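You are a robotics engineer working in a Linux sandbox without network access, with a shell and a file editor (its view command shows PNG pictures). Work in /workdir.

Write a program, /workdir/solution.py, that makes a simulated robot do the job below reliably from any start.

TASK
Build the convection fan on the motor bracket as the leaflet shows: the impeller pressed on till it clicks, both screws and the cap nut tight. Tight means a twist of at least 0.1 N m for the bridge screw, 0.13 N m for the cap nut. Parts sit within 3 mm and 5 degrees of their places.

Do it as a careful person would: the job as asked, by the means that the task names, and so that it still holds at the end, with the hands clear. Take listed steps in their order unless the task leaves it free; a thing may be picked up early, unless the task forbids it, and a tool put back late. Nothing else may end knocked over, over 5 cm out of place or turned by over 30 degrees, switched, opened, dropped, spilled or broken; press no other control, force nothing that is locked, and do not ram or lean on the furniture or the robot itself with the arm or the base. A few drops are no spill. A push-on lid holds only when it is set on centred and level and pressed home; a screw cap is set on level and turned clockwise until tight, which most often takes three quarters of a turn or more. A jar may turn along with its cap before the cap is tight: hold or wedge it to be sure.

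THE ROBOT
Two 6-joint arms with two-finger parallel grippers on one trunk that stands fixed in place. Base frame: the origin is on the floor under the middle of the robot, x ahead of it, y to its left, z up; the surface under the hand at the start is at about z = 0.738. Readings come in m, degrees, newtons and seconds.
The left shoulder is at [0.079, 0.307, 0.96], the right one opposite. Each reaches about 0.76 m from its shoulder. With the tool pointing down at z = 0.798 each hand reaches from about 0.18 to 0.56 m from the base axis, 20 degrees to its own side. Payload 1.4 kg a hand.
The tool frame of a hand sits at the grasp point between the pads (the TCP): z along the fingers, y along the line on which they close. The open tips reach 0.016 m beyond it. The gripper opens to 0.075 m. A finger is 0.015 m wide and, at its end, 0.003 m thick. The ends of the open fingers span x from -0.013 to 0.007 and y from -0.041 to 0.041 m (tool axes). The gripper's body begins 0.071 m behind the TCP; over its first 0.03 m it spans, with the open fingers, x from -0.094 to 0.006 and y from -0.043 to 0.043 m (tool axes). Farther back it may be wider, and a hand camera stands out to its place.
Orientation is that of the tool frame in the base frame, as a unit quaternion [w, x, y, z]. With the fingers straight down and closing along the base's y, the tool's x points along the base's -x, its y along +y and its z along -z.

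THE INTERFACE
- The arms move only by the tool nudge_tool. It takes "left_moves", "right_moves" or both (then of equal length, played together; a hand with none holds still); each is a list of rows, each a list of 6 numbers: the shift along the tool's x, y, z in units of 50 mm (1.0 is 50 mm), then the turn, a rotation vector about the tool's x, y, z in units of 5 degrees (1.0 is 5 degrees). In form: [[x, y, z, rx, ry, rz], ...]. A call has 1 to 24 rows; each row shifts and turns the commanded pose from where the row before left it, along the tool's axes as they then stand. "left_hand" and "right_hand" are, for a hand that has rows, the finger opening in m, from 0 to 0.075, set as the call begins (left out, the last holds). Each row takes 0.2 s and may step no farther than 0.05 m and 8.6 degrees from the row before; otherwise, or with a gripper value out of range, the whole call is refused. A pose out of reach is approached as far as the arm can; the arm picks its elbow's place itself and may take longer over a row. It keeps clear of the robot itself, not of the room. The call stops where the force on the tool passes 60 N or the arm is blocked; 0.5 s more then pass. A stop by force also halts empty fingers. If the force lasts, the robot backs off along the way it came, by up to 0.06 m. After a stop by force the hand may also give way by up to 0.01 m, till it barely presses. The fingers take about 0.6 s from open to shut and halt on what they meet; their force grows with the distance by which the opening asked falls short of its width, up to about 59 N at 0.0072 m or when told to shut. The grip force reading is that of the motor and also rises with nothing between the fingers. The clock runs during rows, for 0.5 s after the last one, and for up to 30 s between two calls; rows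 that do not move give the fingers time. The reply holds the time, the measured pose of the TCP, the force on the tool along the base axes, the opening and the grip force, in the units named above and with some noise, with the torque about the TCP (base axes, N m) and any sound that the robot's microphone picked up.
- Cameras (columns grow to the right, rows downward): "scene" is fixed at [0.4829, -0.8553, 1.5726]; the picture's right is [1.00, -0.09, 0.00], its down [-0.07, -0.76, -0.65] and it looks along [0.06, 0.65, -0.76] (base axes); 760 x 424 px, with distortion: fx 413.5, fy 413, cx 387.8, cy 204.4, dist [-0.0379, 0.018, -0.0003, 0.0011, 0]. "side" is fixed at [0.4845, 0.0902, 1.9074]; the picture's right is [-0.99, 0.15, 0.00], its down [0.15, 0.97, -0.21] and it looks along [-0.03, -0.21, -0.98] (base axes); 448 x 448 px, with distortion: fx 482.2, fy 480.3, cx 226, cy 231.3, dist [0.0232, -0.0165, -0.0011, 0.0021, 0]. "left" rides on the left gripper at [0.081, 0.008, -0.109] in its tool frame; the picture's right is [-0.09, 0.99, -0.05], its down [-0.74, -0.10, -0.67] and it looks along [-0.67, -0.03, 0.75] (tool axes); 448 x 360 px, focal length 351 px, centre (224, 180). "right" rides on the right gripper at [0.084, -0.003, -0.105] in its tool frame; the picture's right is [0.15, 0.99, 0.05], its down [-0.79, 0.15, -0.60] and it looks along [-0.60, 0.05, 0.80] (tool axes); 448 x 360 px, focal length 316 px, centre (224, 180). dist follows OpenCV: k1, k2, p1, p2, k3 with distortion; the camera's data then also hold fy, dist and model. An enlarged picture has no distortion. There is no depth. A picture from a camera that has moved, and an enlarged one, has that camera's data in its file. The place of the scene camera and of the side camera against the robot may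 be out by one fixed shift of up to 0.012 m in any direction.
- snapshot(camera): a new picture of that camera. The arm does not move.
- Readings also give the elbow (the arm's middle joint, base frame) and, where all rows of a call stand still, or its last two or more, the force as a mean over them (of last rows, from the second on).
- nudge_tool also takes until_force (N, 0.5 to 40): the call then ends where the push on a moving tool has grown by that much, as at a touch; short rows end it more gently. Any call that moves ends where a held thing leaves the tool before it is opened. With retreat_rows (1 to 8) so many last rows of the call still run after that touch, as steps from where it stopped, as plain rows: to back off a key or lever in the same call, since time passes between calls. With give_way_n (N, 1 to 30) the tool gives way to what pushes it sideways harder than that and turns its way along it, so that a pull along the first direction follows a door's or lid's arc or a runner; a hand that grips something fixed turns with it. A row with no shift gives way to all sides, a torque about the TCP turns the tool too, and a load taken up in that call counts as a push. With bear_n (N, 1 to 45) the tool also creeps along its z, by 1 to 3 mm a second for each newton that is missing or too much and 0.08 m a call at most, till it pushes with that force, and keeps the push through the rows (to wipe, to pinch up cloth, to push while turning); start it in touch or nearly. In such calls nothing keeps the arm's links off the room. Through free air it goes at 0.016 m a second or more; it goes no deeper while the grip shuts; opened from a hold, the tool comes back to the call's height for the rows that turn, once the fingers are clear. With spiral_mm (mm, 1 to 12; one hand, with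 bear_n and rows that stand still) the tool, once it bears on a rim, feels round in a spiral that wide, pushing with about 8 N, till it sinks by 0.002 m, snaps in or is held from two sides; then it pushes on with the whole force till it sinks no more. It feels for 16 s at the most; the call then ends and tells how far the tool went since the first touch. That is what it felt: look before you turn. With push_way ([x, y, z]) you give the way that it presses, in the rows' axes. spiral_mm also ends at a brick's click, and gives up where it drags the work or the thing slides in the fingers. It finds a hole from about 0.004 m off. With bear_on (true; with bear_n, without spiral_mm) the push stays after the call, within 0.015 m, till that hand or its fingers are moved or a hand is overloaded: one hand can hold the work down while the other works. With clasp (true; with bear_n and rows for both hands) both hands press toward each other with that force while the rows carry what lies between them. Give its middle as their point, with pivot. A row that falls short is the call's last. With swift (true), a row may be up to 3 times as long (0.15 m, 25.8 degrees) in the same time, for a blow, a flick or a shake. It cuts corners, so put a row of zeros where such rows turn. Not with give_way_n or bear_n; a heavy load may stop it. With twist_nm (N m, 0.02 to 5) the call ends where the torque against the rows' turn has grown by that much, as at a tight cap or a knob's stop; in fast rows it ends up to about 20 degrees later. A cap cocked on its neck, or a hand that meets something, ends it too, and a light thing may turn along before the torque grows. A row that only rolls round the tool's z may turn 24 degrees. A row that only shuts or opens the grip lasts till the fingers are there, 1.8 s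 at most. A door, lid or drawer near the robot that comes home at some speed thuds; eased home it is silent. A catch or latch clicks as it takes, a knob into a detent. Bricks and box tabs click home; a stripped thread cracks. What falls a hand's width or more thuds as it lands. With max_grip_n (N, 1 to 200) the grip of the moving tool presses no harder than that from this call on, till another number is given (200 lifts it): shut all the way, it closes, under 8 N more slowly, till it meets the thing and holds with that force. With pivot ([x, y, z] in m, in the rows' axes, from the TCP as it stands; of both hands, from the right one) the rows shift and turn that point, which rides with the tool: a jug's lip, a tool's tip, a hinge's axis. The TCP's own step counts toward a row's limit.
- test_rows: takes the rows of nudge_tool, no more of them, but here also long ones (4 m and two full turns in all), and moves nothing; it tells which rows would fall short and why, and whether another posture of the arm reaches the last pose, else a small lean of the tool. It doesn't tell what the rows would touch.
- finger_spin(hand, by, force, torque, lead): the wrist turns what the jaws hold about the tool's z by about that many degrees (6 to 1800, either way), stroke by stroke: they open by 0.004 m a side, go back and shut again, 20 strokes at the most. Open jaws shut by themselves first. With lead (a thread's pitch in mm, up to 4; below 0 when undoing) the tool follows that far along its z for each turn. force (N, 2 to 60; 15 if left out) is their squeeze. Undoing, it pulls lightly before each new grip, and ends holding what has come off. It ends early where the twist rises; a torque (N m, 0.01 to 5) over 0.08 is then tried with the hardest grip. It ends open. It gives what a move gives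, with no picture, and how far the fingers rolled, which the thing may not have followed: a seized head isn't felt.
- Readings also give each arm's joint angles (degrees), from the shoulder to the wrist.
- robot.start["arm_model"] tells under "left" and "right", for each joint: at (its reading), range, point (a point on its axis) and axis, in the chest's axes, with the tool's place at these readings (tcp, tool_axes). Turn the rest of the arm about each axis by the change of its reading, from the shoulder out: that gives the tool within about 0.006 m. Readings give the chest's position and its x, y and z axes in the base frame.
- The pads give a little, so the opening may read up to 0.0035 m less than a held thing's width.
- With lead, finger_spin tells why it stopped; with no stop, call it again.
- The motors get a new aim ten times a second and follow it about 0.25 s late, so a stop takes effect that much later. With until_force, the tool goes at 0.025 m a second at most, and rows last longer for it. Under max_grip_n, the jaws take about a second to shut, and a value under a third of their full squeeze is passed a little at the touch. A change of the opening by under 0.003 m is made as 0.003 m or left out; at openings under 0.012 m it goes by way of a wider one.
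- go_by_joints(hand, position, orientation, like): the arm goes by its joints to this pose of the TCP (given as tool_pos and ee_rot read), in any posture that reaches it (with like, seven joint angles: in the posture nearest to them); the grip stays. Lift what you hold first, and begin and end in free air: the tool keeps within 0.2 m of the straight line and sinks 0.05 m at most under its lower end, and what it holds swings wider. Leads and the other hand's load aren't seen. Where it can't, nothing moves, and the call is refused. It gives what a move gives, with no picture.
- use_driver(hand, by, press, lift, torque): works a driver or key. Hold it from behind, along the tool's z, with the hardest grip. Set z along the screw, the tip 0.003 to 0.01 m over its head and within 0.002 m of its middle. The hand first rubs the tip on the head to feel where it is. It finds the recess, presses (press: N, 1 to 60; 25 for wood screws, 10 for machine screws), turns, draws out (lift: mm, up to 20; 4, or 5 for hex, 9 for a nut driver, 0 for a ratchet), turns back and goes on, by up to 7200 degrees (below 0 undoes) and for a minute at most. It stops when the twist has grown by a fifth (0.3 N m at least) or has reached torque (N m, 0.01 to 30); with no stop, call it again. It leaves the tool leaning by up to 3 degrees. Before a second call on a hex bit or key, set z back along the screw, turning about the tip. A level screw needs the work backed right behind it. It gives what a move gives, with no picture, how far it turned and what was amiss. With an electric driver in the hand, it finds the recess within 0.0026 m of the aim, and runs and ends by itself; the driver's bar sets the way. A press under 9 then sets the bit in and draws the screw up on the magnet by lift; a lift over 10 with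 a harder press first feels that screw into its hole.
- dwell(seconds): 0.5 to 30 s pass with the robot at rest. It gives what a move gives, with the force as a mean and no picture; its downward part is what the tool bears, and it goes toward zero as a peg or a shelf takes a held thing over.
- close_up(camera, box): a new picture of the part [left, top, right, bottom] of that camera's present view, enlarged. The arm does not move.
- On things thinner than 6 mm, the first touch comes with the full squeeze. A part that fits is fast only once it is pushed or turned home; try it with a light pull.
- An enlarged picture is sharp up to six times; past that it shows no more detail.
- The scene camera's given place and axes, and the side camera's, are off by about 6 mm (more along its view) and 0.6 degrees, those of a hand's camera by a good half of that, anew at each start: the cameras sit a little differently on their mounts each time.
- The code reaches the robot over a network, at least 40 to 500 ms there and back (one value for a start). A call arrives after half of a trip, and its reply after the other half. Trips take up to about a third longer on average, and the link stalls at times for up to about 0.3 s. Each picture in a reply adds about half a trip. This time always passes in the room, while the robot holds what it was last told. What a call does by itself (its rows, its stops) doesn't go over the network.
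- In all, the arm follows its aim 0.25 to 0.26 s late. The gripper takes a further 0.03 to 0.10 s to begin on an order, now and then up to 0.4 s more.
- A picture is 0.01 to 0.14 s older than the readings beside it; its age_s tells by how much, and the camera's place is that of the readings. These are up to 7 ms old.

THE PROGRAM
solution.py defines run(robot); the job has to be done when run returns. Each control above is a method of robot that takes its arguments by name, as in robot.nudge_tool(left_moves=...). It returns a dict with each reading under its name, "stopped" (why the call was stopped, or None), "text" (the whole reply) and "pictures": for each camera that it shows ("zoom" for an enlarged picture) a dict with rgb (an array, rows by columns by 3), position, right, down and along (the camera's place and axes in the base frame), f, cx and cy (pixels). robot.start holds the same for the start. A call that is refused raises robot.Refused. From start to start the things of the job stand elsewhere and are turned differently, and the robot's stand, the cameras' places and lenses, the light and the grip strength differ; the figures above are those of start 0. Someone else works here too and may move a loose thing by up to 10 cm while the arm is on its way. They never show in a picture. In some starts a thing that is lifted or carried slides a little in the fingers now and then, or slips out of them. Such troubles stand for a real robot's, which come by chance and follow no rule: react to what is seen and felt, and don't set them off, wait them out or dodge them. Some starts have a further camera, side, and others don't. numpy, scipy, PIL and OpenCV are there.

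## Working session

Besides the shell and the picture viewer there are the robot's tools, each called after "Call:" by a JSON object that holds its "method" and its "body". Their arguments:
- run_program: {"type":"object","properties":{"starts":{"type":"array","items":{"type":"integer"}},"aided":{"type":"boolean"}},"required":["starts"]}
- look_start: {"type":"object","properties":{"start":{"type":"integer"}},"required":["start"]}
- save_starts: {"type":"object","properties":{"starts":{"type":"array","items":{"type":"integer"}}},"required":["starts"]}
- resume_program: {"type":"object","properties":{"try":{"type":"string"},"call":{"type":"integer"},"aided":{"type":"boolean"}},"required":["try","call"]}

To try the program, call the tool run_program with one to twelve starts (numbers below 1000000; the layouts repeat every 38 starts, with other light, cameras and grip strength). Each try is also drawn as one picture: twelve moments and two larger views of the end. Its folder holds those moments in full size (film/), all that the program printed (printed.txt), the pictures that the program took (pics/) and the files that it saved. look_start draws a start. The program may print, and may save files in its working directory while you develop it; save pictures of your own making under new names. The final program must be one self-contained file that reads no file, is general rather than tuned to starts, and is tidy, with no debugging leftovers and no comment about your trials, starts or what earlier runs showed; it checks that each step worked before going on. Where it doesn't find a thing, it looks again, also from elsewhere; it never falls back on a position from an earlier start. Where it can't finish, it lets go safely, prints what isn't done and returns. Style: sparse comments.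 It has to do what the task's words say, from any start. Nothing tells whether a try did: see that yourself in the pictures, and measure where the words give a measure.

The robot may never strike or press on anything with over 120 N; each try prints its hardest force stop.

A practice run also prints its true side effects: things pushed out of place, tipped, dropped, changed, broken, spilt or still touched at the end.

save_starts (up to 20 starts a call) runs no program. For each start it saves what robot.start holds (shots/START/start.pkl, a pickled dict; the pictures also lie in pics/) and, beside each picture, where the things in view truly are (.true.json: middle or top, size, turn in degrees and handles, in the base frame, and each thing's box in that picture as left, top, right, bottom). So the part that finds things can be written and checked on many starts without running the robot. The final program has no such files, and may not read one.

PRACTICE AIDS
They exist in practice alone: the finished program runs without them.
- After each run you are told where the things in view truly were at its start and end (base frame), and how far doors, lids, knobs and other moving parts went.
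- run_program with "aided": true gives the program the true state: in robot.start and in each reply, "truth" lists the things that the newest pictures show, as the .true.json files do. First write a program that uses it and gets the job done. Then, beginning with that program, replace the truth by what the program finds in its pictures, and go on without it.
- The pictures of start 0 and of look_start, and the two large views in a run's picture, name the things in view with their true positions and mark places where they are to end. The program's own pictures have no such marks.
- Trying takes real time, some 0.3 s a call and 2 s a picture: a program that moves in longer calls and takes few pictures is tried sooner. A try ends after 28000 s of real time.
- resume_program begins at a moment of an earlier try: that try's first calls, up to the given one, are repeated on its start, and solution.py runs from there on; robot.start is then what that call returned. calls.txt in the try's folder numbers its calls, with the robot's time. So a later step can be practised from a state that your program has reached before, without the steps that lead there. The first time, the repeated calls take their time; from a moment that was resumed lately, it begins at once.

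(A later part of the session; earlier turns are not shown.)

View /workdir/pics/m.png

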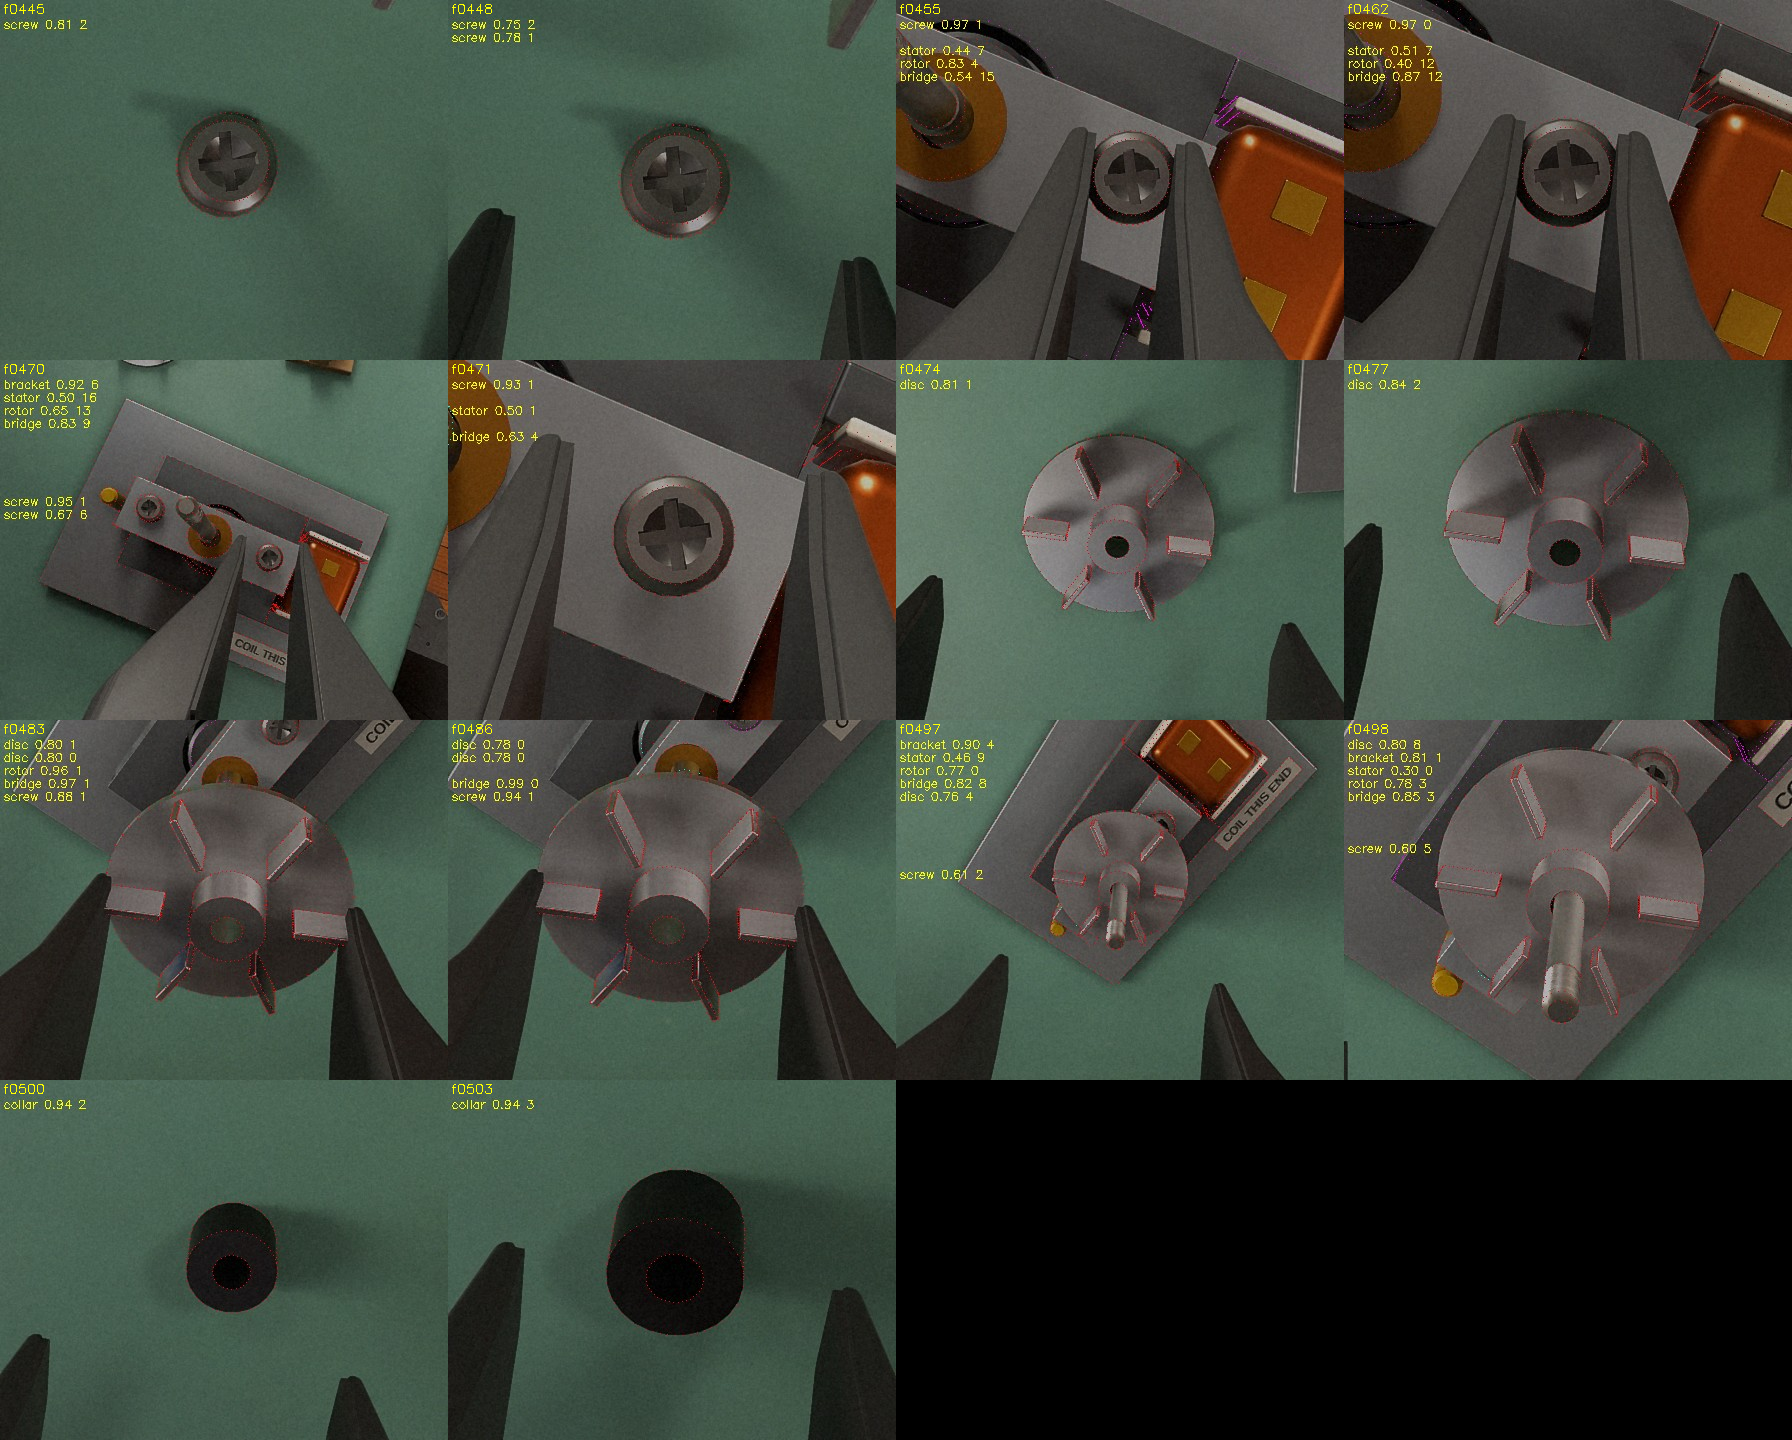

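```bash
cd /workdir && ls && wc -l src/*.py dev/*.py && cat build.sh lg.sh ed.py
```

```text
__pycache__
build.sh
dev
ed.py
lg.sh
mont.py
pics
runs
shots
show.py
solution.py
src
start0
   133 src/a_geom.py
   108 src/b_shapes.py
    55 src/c_parts.py
   158 src/d_vision.py
   100 src/e_belief.py
   244 src/f_arm.py
   103 src/g_world.py
   100 src/h_space.py
   193 src/i_plan.py
   283 src/j_skills.py
    38 dev/base0.py
    82 dev/base1.py
    42 dev/cal.py
    33 dev/cal2.py
  1477 dev/core.py
   102 dev/debug.py
    24 dev/dims.py
    46 dev/dims2.py
    18 dev/e1.py
    11 dev/e10.py
    22 dev/e11.py
    10 dev/e12.py
    21 dev/e13.py
    21 dev/e14.py
    18 dev/e15.py
    27 dev/e2.py
    33 dev/e3.py
    31 dev/e4.py
    33 dev/e5.py
    29 dev/e6.py
    32 dev/e7.py
    30 dev/e8.py
    25 dev/e9.py
  1579 dev/lib.py
     2 dev/off.py
    14 dev/one.py
    98 dev/vis0.py
  5375 total
#!/bin/bash
cd /workdir; cat src/*.py > dev/core.py; cat dev/core.py dev/debug.py > dev/lib.py
if [ -n "$1" ]; then cat dev/lib.py "$@" > solution.py; else cp dev/core.py solution.py; fi
python3 -m py_compile solution.py
#!/bin/bash
# lg.sh START [RUN] ; F=1 keeps fits
R=$(ls -d /workdir/runs/$2*_start$1 | tail -1); P="  fit|  trim|^ +[~^]+$"; [ -n "$F" ] && P=" none$|  trim|^ +[~^]+$"
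grep -v -E "$P" $R/log.txt | sed 's/np.float64//g; s/\(\.[0-9][0-9]\)[0-9]*/\1/g; s/  */ /g' | cut -c1-${W:-170}
def sub(f,a,b,n=1):
    f='/workdir/'+(f if '/' in f else 'src/'+f); s=open(f).read()
    assert s.count(a)>=1 and (n==0 or s.count(a)==n),(f,a,s.count(a)); open(f,'w').write(s.replace(a,b))
def cut(f,a,b,new):
    f='/workdir/'+(f if '/' in f else 'src/'+f); s=open(f).read(); i=s.index(a); j=s.index(b,i) if b else len(s); open(f,'w').write(s[:i]+new+s[j:])
```

```bash
cd /workdir && cat src/a_geom.py src/b_shapes.py src/c_parts.py
```

```text
"""Builds the convection fan. Lengths are in metres, except the part drawings, which are in millimetres."""
import itertools

import cv2
import numpy as np
from numpy.linalg import inv, norm, solve
from scipy.spatial import ConvexHull, cKDTree
from scipy.spatial.transform import Rotation

MM = 1e-3
DEG = np.pi / 180
UP = np.array([0.0, 0.0, 1.0])


class Trouble(Exception):
    """A step did not work out."""


# ---------------------------------------------------------------- geometry

def rot(vector):
    return cv2.Rodrigues(np.array(vector, float))[0]


def pose(place=(0, 0, 0), axes=None):
    T = np.eye(4)
    T[:3, 3] = place
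    if axes is not None:
        T[:3, :3] = axes
    return T


def yawed(angle, place=(0, 0, 0)):
    return pose(place, rot(UP * angle))


def yaw_of(T):
    return np.arctan2(T[1, 0], T[0, 0])


def bearing(vector):
    return np.arctan2(vector[1], vector[0])


def wrap(angle, period=2 * np.pi):
    return (angle + period / 2) % period - period / 2


def apply(T, points):
    return np.asarray(points, float) @ T[:3, :3].T + T[:3, 3]


def twist(x):
    return pose(x[:3], rot(x[3:]))


def untwist(T):
    w = np.array([T[2, 1] - T[1, 2], T[0, 2] - T[2, 0], T[1, 0] - T[0, 1]]) / 2
    if T[0, 0] + T[1, 1] + T[2, 2] < 2.9999:
        w = Rotation.from_matrix(T[:3, :3]).as_rotvec()
    return np.concatenate([T[:3, 3], w])


def angle_between(a, b):
    return np.arctan2(norm(np.cross(a, b)), np.dot(a, b))


def swing(a, b):
    """The least rotation that takes direction a to direction b."""
    axis = np.cross(a, b)
    return rot(axis / max(norm(axis), 1e-12) * angle_between(a, b))


def between(A, B, share):
    turn = untwist(inv(A) @ B)[3:]
    return pose(A[:3, 3] + share * (B[:3, 3] - A[:3, 3]), A[:3, :3] @ rot(turn * share))


def hand_axes(heading, tilt=0.0, lean=0.0):
    """Fingers down, then tilted toward the heading and leant to its side."""
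    return rot(UP * heading) @ rot([lean, 0, 0]) @ rot([0, -tilt, 0]) @ np.diag([-1.0, 1.0, -1.0])


# ---------------------------------------------------------------- kinematics

JOINT_AXES = np.array([[0, 0, 1], [0, 1, 0], [0, 1, 0], [0, 1, 0], [0, 0, -1], [1, 0, 0]], float)
LINKS = np.array([[0.02, 0, 0], [0, 0, 0.264], [0.245, 0, 0.06], [0.074, 0, 0], [0, 0, 0], [0.1663, 0, -0.044]])
FLANGE = np.array([[0, 0, 1], [0, 1, 0], [-1, 0, 0]], float)
LOWEST = np.array([-100, -60, -63, -85, -84, -115]) * DEG
HIGHEST = np.array([100, 110, 80, 85, 84, 115]) * DEG


def chain(q, base):
    """The joints' places and axes, and the tool's pose."""
    p, R, places, axes = base, np.eye(3), [], []
    for axis, link, angle in zip(JOINT_AXES, LINKS, q):
        places.append(p)
        axes.append(R @ axis)
        R = R @ rot(axis * angle)
        p = p + R @ link
    return np.array(places), np.array(axes), pose(p, R @ FLANGE)


def forward(q, base):
    return chain(q, base)[2]


def jacobian(q, base, point=(0, 0, 0)):
    places, axes, T = chain(q, base)
    return np.vstack([np.cross(axes, apply(T, point) - places).T, axes.T])


def inverse(T, base):
    R = T[:3, :3] @ FLANGE.T
    wrist = T[:3, 3] - R @ LINKS[5] - base
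    q1 = bearing(wrist)
    M = rot(-UP * q1) @ R
    pitch, q5 = np.arctan2(-M[2, 0], M[0, 0]), -np.arcsin(np.clip(M[1, 0], -1, 1))
    q6 = np.arctan2(-M[1, 2], M[1, 1])
    r = np.hypot(wrist[0], wrist[1]) - LINKS[0, 0] - LINKS[3, 0] * np.cos(pitch)
    z = wrist[2] + LINKS[3, 0] * np.sin(pitch)
    a, b = LINKS[1, 2], np.hypot(LINKS[2, 0], LINKS[2, 2])
    bend = np.arccos(min(1.0, max(-1.0, (r * r + z * z - a * a - b * b) / (2 * a * b))))
    q2 = np.arctan2(r, z) - np.arctan2(b * np.sin(bend), a + b * np.cos(bend))
    q3 = bend - np.arctan2(LINKS[2, 0], LINKS[2, 2])
    return np.array([q1, q2, q3, pitch - q2 - q3, q5, q6])


def slack(q):
    """How far the nearest joint is from its end."""
    return min((q - LOWEST).min(), (HIGHEST - q).min())


# ---------------------------------------------------------------- shapes

def spread(length, gap, least, most):
    n = int(np.clip(length / gap, least, most))
    return (np.arange(n) + 0.5) / max(n, 1)


class Lines:
    """Straight edges that hide nothing."""
    solid, tone = False, None

    def __init__(self, pairs):
        self.pairs = np.array(pairs, float) * MM

    def edges(self, eye, gap):
        points, ways = [], []
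        for a, b in self.pairs:
            length = norm(b - a)
            share = spread(length, gap, 0, 24)[:, None]
            points.append(a + share * (b - a))
            ways.append(0 * share + (b - a) / length)
        return np.vstack(points), np.vstack(ways)


class Hull:
    """A convex solid round some corners."""

    def __init__(self, corners):
        self.corners = np.array(corners, float) * MM
        self.planes = np.unique(ConvexHull(self.corners).equations.round(9), axis=0)

    def distance(self, points):
        return (self.planes[:, :3] @ points.T + self.planes[:, 3:]).max(0)

    def hides(self, eye, points, margin):
        rate = (points - eye) @ self.planes[:, :3].T + 1e-15
        t = (margin - self.planes[:, 3] - self.planes[:, :3] @ eye) / rate
        return np.where(rate < 0, t, 0).max(1) < np.where(rate > 0, t, 1).min(1).clip(max=1)


class Box(Hull, Lines):
    solid = True

    def __init__(self, xs, ys, zs, tone=None, turn=0.0):
        corners = np.array(list(itertools.product(xs, ys, zs)), float) @ rot(UP * turn).T
        Hull.__init__(self, corners)
        Lines.__init__(self, [corners[[i, i | bit]] for i in range(8) for bit in (1, 2, 4) if not i & bit])
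        self.tone = tone

    def skin(self, gap):
        sides = self.corners[[4, 2, 1]] - self.corners[0]
        grid = np.array(list(itertools.product(*(np.linspace(0, 1, int(norm(s) / gap) + 2) for s in sides))))
        return self.corners[0] + grid[((grid == 0) | (grid == 1)).any(1)] @ sides


class Round:
    """An upright cylinder; without height, a mere circle."""

    def __init__(self, radius, zs, tone=None, x=0.0, bore=0.0):
        self.radius, self.bore, self.tone = radius * MM, bore * MM, tone
        self.low, self.high = np.broadcast_to(zs, 2) * MM
        self.centre = np.array([x * MM, 0, 0])
        self.solid = self.high > self.low

    def circle(self, radius, z, gap):
        a = spread(2 * np.pi * radius, gap, 8, 56) * 2 * np.pi
        out = np.column_stack([np.cos(a), np.sin(a), 0 * a])
        return self.centre + radius * out + UP * z, out[:, [1, 0, 2]] * [-1, 1, 0]

    def edges(self, eye, gap):
        parts = [self.circle(r, self.high, gap) for r in (self.radius, self.bore) if r]
        offset = eye - self.centre
        if self.solid and norm(offset[:2]) > self.radius:
            parts.append(self.circle(self.radius, self.low, gap))
            seen = (self.high - self.low) * norm(offset[:2]) / norm(offset)
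            z = self.low + spread(seen, gap, 0, 20)[:, None] * (self.high - self.low)
            for side in (1, -1):
                a = bearing(offset) + side * np.arccos(self.radius / norm(offset[:2]))
                parts.append((self.centre + self.radius * np.array([np.cos(a), np.sin(a), 0]) + z * UP, 0 * z + UP))
        return np.vstack([p[0] for p in parts]), np.vstack([p[1] for p in parts])

    def hides(self, eye, points, margin):
        ray, e = points - eye, (eye - self.centre)[:2]
        a, b = (ray[:, :2] ** 2).sum(1) + 1e-15, ray[:, :2] @ e
        half = np.sqrt(np.maximum(b * b - a * (e @ e - (self.radius + margin) ** 2), 0))
        ends = np.sort((np.array([[self.low - margin], [self.high + margin]]) - eye[2]) / (ray[:, 2] + 1e-15), 0)
        enter, leave = np.maximum((-b - half) / a, ends[0]).clip(0), np.minimum((-b + half) / a, ends[1]).clip(max=1)
        half = np.sqrt(np.maximum(b * b - a * (e @ e - self.bore ** 2), 0))
        return (enter < leave) & ((enter < (-b - half) / a) | (leave > (-b + half) / a))

    def skin(self, gap):
        rings = [(self.radius, z) for z in np.linspace(self.low, self.high, int((self.high - self.low) / gap) + 2)]
        rings += [(r, self.high) for r in np.arange(self.radius - gap, self.bore, -gap)]
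        return np.vstack([self.circle(r, z, gap)[0] for r, z in rings])


def path(*corners):
    return Lines(list(zip(corners, corners[1:])))


def patch(xs, ys, z):
    return path(*[(xs[i], ys[j], z) for i, j in ((0, 0), (0, 1), (1, 1), (1, 0), (0, 0))])


def vanes(count, radii, half, zs, tone):
    return [Box(radii, (-half, half), zs, tone, 2 * np.pi * k / count) for k in range(count)]


# ---------------------------------------------------------------- part drawings

DRAWINGS = {
    'bracket': [Box((-79.7, 79.7), (-54.8, 54.8), (4, 7), 'grey'), patch((25, 75.2), (-48.5, -39.4), 7),
                Round(10.95, (7, 18), 'brass', bore=4.2), Round(3.95, (7, 33.8), 'brass', -55),
                Round(4.35, (7, 58), 'steel', 26, 2.55), Round(4.35, (7, 58), 'steel', -26, 2.55)],
    'rotor': [Round(4, (0.7, 16), 'steel'), Round(15, (15.9, 34), 'steel'), Round(14, 35), Round(4, (35, 64.2), 'steel'),
              Round(3, (65, 107.4), 'steel'), Round(2.9, (107.2, 117.2), 'steel'), Round(2, 118.7)],
    'long spacer': [Round(8, (0, 16), 'blue', bore=5.1)],
    'stator': [Box((-36, 36), (-27, 27), (0, 20), 'black'), Round(16.1, 20), Round(4.85, 20, x=26),
               Round(4.85, 20, x=-26), Box((39, 66), (-17, 17), (2, 27), 'copper'),
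               Box((36, 64), (19, 27), (0, 20), 'black'), Box((36, 64), (-27, -19), (0, 20), 'black'),
               Box((37.7, 68), (17, 19), (0, 29)), Box((37.7, 68), (-19, -17), (0, 29))],
    'short spacer': [Round(8, (0, 12), 'brass', bore=5.1)],
    'bush': [Round(8, (0, 10.5), 'white', bore=4.4)],
    'bridge': [Box((-37, 37), (-11, 11), (0, 9), 'grey'), Round(8.95, 9, 'brass', bore=4.15),
               Round(3.15, 9, x=26), Round(3.15, 9, x=-26)],
    'screw': [Round(2.9, (1.5, 12.2), 'steel'), Round(2, 0), Round(5.5, (12.2, 15.4), 'steel'), Round(4.45, 16.4)],
    'disc': [Round(27, (0, 1.5), 'white'), Round(8, (1.5, 12), 'white', bore=3.25)] + vanes(6, (14, 25.9), 0.62, (1.5, 11), 'white'),
    'collar': [Round(8, (0, 12), 'black', bore=3.3)],
    'impeller': [Round(68, (0, 2), 'black'), Round(11.9, (2, 15), 'black', bore=3.1)] + vanes(8, (42, 67.3), 0.5, (2, 18), 'black'),
    'washer': [Round(11, (0, 4), 'red', bore=3.3)],
    'nut': [Round(13.2, (0, 12), 'brass')],
    'rest': [Box((-19.3, 19.3), (-19.3, 19.3), (0, 4), 'wood'), Box((-19.3, 19.3), (-5.8, 5.8), (4, 12), 'wood')],
}
SYMMETRY = {'bracket': 360 * DEG, 'stator': 360 * DEG, 'bridge': 180 * DEG, 'rest': 180 * DEG, 'disc': 60 * DEG,
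            'impeller': 45 * DEG}
LYING_SCREW = pose([0, 0, 2.45 * MM], rot([0, 76 * DEG, 0]))
WEIGHTS = {'bracket': 6.0, 'stator': 4.0, 'rotor': 1.3, 'impeller': 1.0, 'bridge': 0.4, 'nut': 0.3}

# Where a part may be gripped: x and z of the point between the pads, the width, the floor under the tips, a cost.
GRIPS = {'bracket': [(0, 13, 22, 7, 0), (26, 40, 9, 7, 1), (-26, 40, 9, 7, 1)],
         'rotor': [(0, 53, 8, 0, 0), (0, 85, 6, 0, 1), (0, 25, 30, 0, 2)],
         'stator': [(16, 13, 54, 0, 0)], 'bridge': [(0, 5, 22, 0, 0), (14, 5, 22, 0, 0.5), (-14, 5, 22, 0, 0.5)],
         'long spacer': [(0, 11, 16, 0, 0)], 'short spacer': [(0, 7, 16, 0, 0)], 'bush': [(0, 6, 16, 0, 0)],
         'collar': [(0, 7, 16, 0, 0)], 'screw': [(0, 13.8, 11, -1.3, 0)], 'disc': [(0, 7, 52, 0.5, 0)],
         'impeller': [(0, 9, 24, 2, 0)], 'washer': [(0, 2, 22, -3, 0), (0, 2, 22, -1.5, 1)], 'nut': [(0, 7, 26.5, 0, 0)]}

# A finger by height: z, the x of its back edge, its thickness.
FINGER = ((16.3, -5.1, 2.7), (1, -18.6, 5.4), (-11.1, -26.3, 7.55), (-29, -37.6, 14.85), (-44, -52, 21), (-68, -92, 24))
FRONT = 6


def finger_lines(width):
    half = width / MM / 2
    return [path(*[(back, side * half, z) for z, back, _ in FINGER[3::-1]], (FRONT, side * half, FINGER[0][0]),
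                 *[(FRONT, side * (half + thick), z) for z, _, thick in FINGER[:5]]) for side in (1, -1)]


FINGER_HULLS = [Hull([(x, y, z) for z, back, thick in rows for x in (FRONT, back) for y in (0, thick)])
                for rows in (FINGER[:3], FINGER[2:5], FINGER[4:])]
HAND_HULLS = [Box((-94, 6), (-45, 45), (-92, -68)), Box((-92, -14), (-30, 30), (-200, -92)),
              Box((-118, -60), (-30, 30), (-200, -135))]
```

```bash
cd /workdir && cat src/d_vision.py src/e_belief.py
```

```text
# ---------------------------------------------------------------- pictures

class View:
    """A picture, freed of distortion, and the frame of the camera that took it."""

    def __init__(self, picture, frame):
        self.frame, self.f = frame, picture['f']
        self.centre = np.array([picture['cx'], picture['cy']]) - 0.5
        self.rgb = np.asarray(picture['rgb'], np.uint8)
        if 'dist' in picture:
            ideal = np.array([[self.f, 0, self.centre[0]], [0, self.f, self.centre[1]], [0, 0, 1]])
            lens = ideal.copy()
            lens[1, 1] = picture.get('fy', self.f)
            self.rgb = cv2.undistort(self.rgb, lens, np.array(picture['dist'], float), None, ideal)
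        self.size = np.array(self.rgb.shape[1::-1])
        self.soft = cv2.GaussianBlur(self.rgb.astype(np.float32) + 25, (0, 0), 0.7)
        self.maps = {}

    def pixels(self, points):
        return points[..., :2] / np.maximum(points[..., 2:], 1e-3) * self.f + self.centre

    def inside(self, pixels, border=3):
        return ((pixels > border) & (pixels < self.size - 1 - border)).all(-1)

    def project(self, T, points, ways):
        """Pixels and normals of edge points."""
        u = self.pixels(apply(T, points))
        t = self.pixels(apply(T, points + ways * 1e-5)) - u
        return u, t[:, ::-1] * [1, -1] / (norm(t, axis=1)[:, None] + 1e-15)

    def nearest_edges(self, u, normals, reach):
        """For each pixel, the offset along its normal to the likeliest edge, and that edge's clearness."""
        steps = np.arange(-2 * reach - 2, 2 * reach + 3) * 0.5
        line = u[:, None] + steps[None, :, None] * normals[:, None]
        along = normals[:, None, ::-1] * [-1, 1]
        colour = sum(cv2.remap(self.soft, (line + k * along).astype(np.float32), None, cv2.INTER_CUBIC,
                               borderMode=cv2.BORDER_REPLICATE) for k in (-2.4, -1.2, 0, 1.2, 2.4))
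        slope = norm(colour[:, 2:] - colour[:, :-2], axis=2) / colour.mean((1, 2))[:, None]
        before, here, after, steps = slope[:, :-2], slope[:, 1:-1], slope[:, 2:], steps[2:-2]
        clear = ((here > before) & (here >= after)) * here ** 2 / (here ** 2 + 0.05 ** 2)
        rows, best = np.arange(len(u)), (clear * here ** 0.25 * np.exp(-2 * (steps / reach) ** 2)).argmax(1)
        a, b, c = before[rows, best], here[rows, best], after[rows, best]
        return steps[best] + np.clip(0.25 * (a - c) / np.minimum(a - 2 * b + c, -1e-6), -0.25, 0.25), clear[rows, best]

    def edge_maps(self, shrink):
        """Eight maps of how clearly an edge with that normal runs through each pixel."""
        if shrink not in self.maps:
            image = cv2.GaussianBlur(np.log(self.soft), (0, 0), 0.5 * shrink)[::shrink, ::shrink]
            gx, gy = cv2.Sobel(image, -1, 1, 0) / 8, cv2.Sobel(image, -1, 0, 1) / 8
            xx, xy, yy = (gx * gx).sum(2), (gx * gy).sum(2), (gy * gy).sum(2)
            maps = []
            for a in np.arange(8) * np.pi / 8:
                across = xx * np.cos(a) ** 2 + xy * np.sin(2 * a) + yy * np.sin(a) ** 2
                clear = across / (across + 5 * (xx + yy - across) + 0.3 * cv2.dilate(xx + yy, None) + 0.025 ** 2)
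                clear = clear.astype(np.float32)
                maps.append(cv2.GaussianBlur(clear, (0, 0), 0.8) - 0.5 * cv2.blur(clear, (15, 15)))
            self.maps[shrink] = np.array(maps)
        return self.maps[shrink]

    def slide(self, u, normals, reach, shrink):
        """How well an outline matches at each shift up to reach: the shifts and their scores."""
        maps, n = self.edge_maps(shrink), int(np.ceil(reach / shrink))
        kinds = np.round(np.arctan2(normals[:, 1], normals[:, 0]) / np.pi * 8).astype(int) % 8
        total = np.zeros((2 * n + 1, 2 * n + 1), np.float32)
        for kind, (x, y) in zip(kinds, np.round(u / shrink).astype(int).tolist()):
            x0, y0 = max(x - n, 0), max(y - n, 0)
            piece = maps[kind, y0:max(y + n + 1, 0), x0:max(x + n + 1, 0)]
            if piece.size:
                total[y0 - y + n:y0 - y + n + piece.shape[0], x0 - x + n:x0 - x + n + piece.shape[1]] += piece
        return np.stack(np.meshgrid(*[np.arange(-n, n + 1) * shrink] * 2), -1), total / len(u)


def outline(shapes, T, gap):
    """Points and directions of the edges that a camera sees of shapes at pose T in its frame."""
    eye = inv(T)[:3, 3]
    edges = [shape.edges(eye, gap) for shape in shapes]
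    points, ways = np.vstack([e[0] for e in edges]), np.vstack([e[1] for e in edges])
    keep = ~covered(shapes, eye, points, -0.03 * MM)
    return points[keep], ways[keep]


def covered(shapes, eye, points, margin):
    hidden = np.zeros(len(points), bool)
    for shape in shapes:
        if getattr(shape, 'solid', True):
            hidden |= shape.hides(eye, points, margin)
    return hidden


def pixel_rates(view, T, points, normals):
    """How the pixels move along their normals with a twist of the thing."""
    p = apply(T, points)
    pull = np.column_stack([normals, -(normals * p[:, :2]).sum(1) / p[:, 2]]) * (view.f / p[:, 2:]) @ T[:3, :3]
    return np.hstack([pull, np.cross(points, pull)])


class Fit:
    """The pose in a camera's frame at which a drawing best matches the picture's edges, near an expected pose."""

    def __init__(self, view, shapes, T, expected, spread_, hidden, reaches):
        self.T, self.expected, self.score, self.count = T, expected, 0.0, 0
        stiff = inv(spread_ + np.eye(6) * 1e-12)
        for k, reach in enumerate(reaches):
            scale = view.f / T[2, 3]
            if k % 3 == 0:
                points, ways = outline(shapes, T, 4 / scale)
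                keep = view.inside(view.pixels(apply(T, points))) & ~hidden(apply(T, points))
                points, ways, self.share = points[keep], ways[keep], keep.mean()
                if len(points) < 10:
                    return
            u, normals = view.project(T, points, ways)
            miss, clear = view.nearest_edges(u, normals, reach)
            rates, home, x = pixel_rates(view, T, points, normals), untwist(inv(T) @ expected), np.zeros(6)
            noise = np.hypot(0.3, 0.07 * MM * scale)
            width = max(reach / 4, 1.3 * noise)
            ray = np.append(points.mean(0) - inv(T)[:3, 3], np.zeros(3)) * 0.12 * MM * scale / norm(u.std(0))
            left = miss
            for _ in range(4):
                weight = clear / (1 + (left / width) ** 2) ** 1.5 / noise ** 2 / (1.5 + len(u) / 80)
                info, pull = rates.T @ (rates * weight[:, None]), rates.T @ (weight * miss)
                sizing = np.outer(ray, ray) / (1 + ray @ info @ ray)  # a small error of size looks like one of distance
                self.info, self.pull = info - info @ sizing @ info, pull - info @ sizing @ pull
                x = solve(self.info + stiff, self.pull + stiff @ home)
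                left = miss - rates @ (x + sizing @ (pull - info @ x))
            T = T @ twist(x)
        self.T, self.pull, self.count = T, self.pull - self.info @ x, len(u)
        self.score = np.mean(clear * (abs(left) < 0.5 + 1.2 * noise))
        self.strain = (home - x) @ stiff @ (home - x)

    def good(self, least):
        return self.score > least and self.strain < 40 and self.count > 24


def match(view, shapes, guesses, hidden):
    """Searches round each guessed pose, as far as its spread allows, and gives the best Fit or None."""
    starts = []
    for T, spread_ in guesses:
        points, ways = outline(shapes, T, 4 * T[2, 3] / view.f)
        rates = pixel_rates(view, T, np.tile(points.mean(0), (2, 1)), np.eye(2))
        blur = rates @ spread_ @ rates.T + np.eye(2)
        reach = min(3.5 * np.sqrt(np.linalg.eigvalsh(blur)[1]), 200)
        u, normals = view.project(T, points, ways)
        keep = view.inside(u, -reach / 3) & ~hidden(apply(T, points))
        if keep.sum() < 10:
            continue
        shrink = int(np.clip(np.ptp(u[keep], axis=0).max() / 70, 1, max(1, min(reach / 8, 3))))
        shifts, score = view.slide(u[keep], normals[keep], reach, shrink)
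        score -= 0.004 * ((shifts @ inv(blur)) * shifts).sum(-1)
        peaks = score >= cv2.dilate(score, np.ones((5, 5), np.uint8))
        for k in np.argsort(-score[peaks])[:2]:
            step = spread_ @ rates.T @ solve(blur, shifts[peaks][k])
            starts.append((score[peaks][k], T @ twist(step), T, spread_, shrink))
    starts.sort(key=lambda start: -start[0])
    fits = [Fit(view, shapes, T, home, spread_, hidden, (3 + 2 * shrink, 2 + 2 * shrink, 3 + shrink, 4, 3, 3))
            for score, T, home, spread_, shrink in starts[:min(2 + len(guesses) // 3, 6)] if score > 0.7 * starts[0][0]]
    return max((fit for fit in fits if fit.count), key=lambda fit: fit.score - 0.003 * fit.strain, default=None)


# ---------------------------------------------------------------- what is known

class Belief:
    """One Kalman filter over the errors of the arms, the cameras and the places of the things."""

    def __init__(self):
        self.x, self.P = np.zeros(0), np.zeros((0, 0))

    def add(self, deviations):
        slots = list(range(len(self.x), len(self.x) + len(deviations)))
        self.x, self.P = np.pad(self.x, (0, len(slots))), np.pad(self.P, (0, len(slots)))
        self.P[slots, slots] = np.square(deviations)
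        return slots

    def fade(self, slots, keep, noise):
        self.x[slots] *= keep
        self.P[slots] *= keep
        self.P[:, slots] *= keep
        self.P[np.ix_(slots, slots)] += noise

    def slopes(self, quantity, slots):
        value, H = quantity(), []
        for slot in slots:
            self.x[slot] += 1e-6
            H.append((quantity() - value) / 1e-6)
            self.x[slot] -= 1e-6
        return value, np.array(H).T

    def relation(self, a, b):
        """The pose of frame b in frame a, and its covariance."""
        T, slots = inv(a.pose()) @ b.pose(), sorted(set(a.slots()) ^ set(b.slots()))
        H = self.slopes(lambda: untwist(inv(a.pose() @ T) @ b.pose()), slots)[1]
        return T, H @ self.P[np.ix_(slots, slots)] @ H.T

    def learn(self, quantity, slots, info, pull=0.0):
        """Takes in that the quantity is about zero, with that information matrix."""
        before = self.x.copy()
        for _ in range(2):
            value, H = self.slopes(quantity, slots)
            PH = self.P[:, slots] @ H.T
            gain = PH @ inv(np.eye(len(value)) + info @ H @ PH[slots])
            self.x = before + gain @ (pull - info @ (value + H @ (before - self.x)[slots]))
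        self.P -= gain @ info @ PH.T
        self.P = (self.P + self.P.T) / 2


def deviations(across, up, tilt, turn):
    return np.array([across * MM, across * MM, up * MM, tilt * DEG, tilt * DEG, turn * DEG])


class Frame:
    """A pose, known with some error, against a parent frame."""

    def __init__(self, belief, parent, T, errors):
        self.belief, self.parent, self.T, self.own = belief, parent, T, belief.add(errors)

    def fix(self, parent, T):
        self.parent, self.T = parent, inv(parent.pose()) @ T
        self.belief.fade(self.own, 0, 0)

    def doubt(self, errors, axes=np.eye(3), pivot=np.zeros(3)):
        """The covariance of errors along axes of the base frame and about a point of this one."""
        M = np.kron(np.eye(2), self.pose()[:3, :3].T @ axes)
        M[:3, 3:] = np.cross(pivot, M[3:, 3:].T).T
        return M @ np.diag(np.square(errors)) @ M.T

    def loosen(self, doubt):
        self.T = self.local()
        self.belief.x[self.own] = 0
        self.belief.fade(self.own, 1, doubt)

    def local(self):
        return self.T @ twist(self.belief.x[self.own])

    def pose(self):
        return self.local() if self.parent is None else self.parent.pose() @ self.local()

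    def place(self, point=(0, 0, 0)):
        return apply(self.pose(), point)

    def slots(self):
        return self.own + ([] if self.parent is None else self.parent.slots())


class Thing(Frame):
    def __init__(self, kind, shapes, *placing):
        super().__init__(*placing)
        self.kind, self.shapes, self.weight = kind, shapes, WEIGHTS.get(kind, 0)
        self.skin = np.vstack([shape.skin(5 * MM) for shape in shapes if shape.solid])
        self.middle = (self.skin.min(0) + self.skin.max(0)) / 2
        self.height = self.skin[:, 2].max()
        self.size = norm(self.skin - self.middle, axis=1).max()

    def turns(self, most):
        """Steps of turning about the vertical through its middle, as far as they make it look different."""
        up, step = self.pose()[2, :3], np.clip(6 * MM / self.size, 5 * DEG, 15 * DEG)
        n = int(round(min(most, SYMMETRY.get(self.kind, 0) / 2 if abs(up[2]) > 0.9 else np.pi) / step))
        return [pose(self.middle, rot(up * k * step)) @ pose(-self.middle) for k in range(-n, n + 1)]
```

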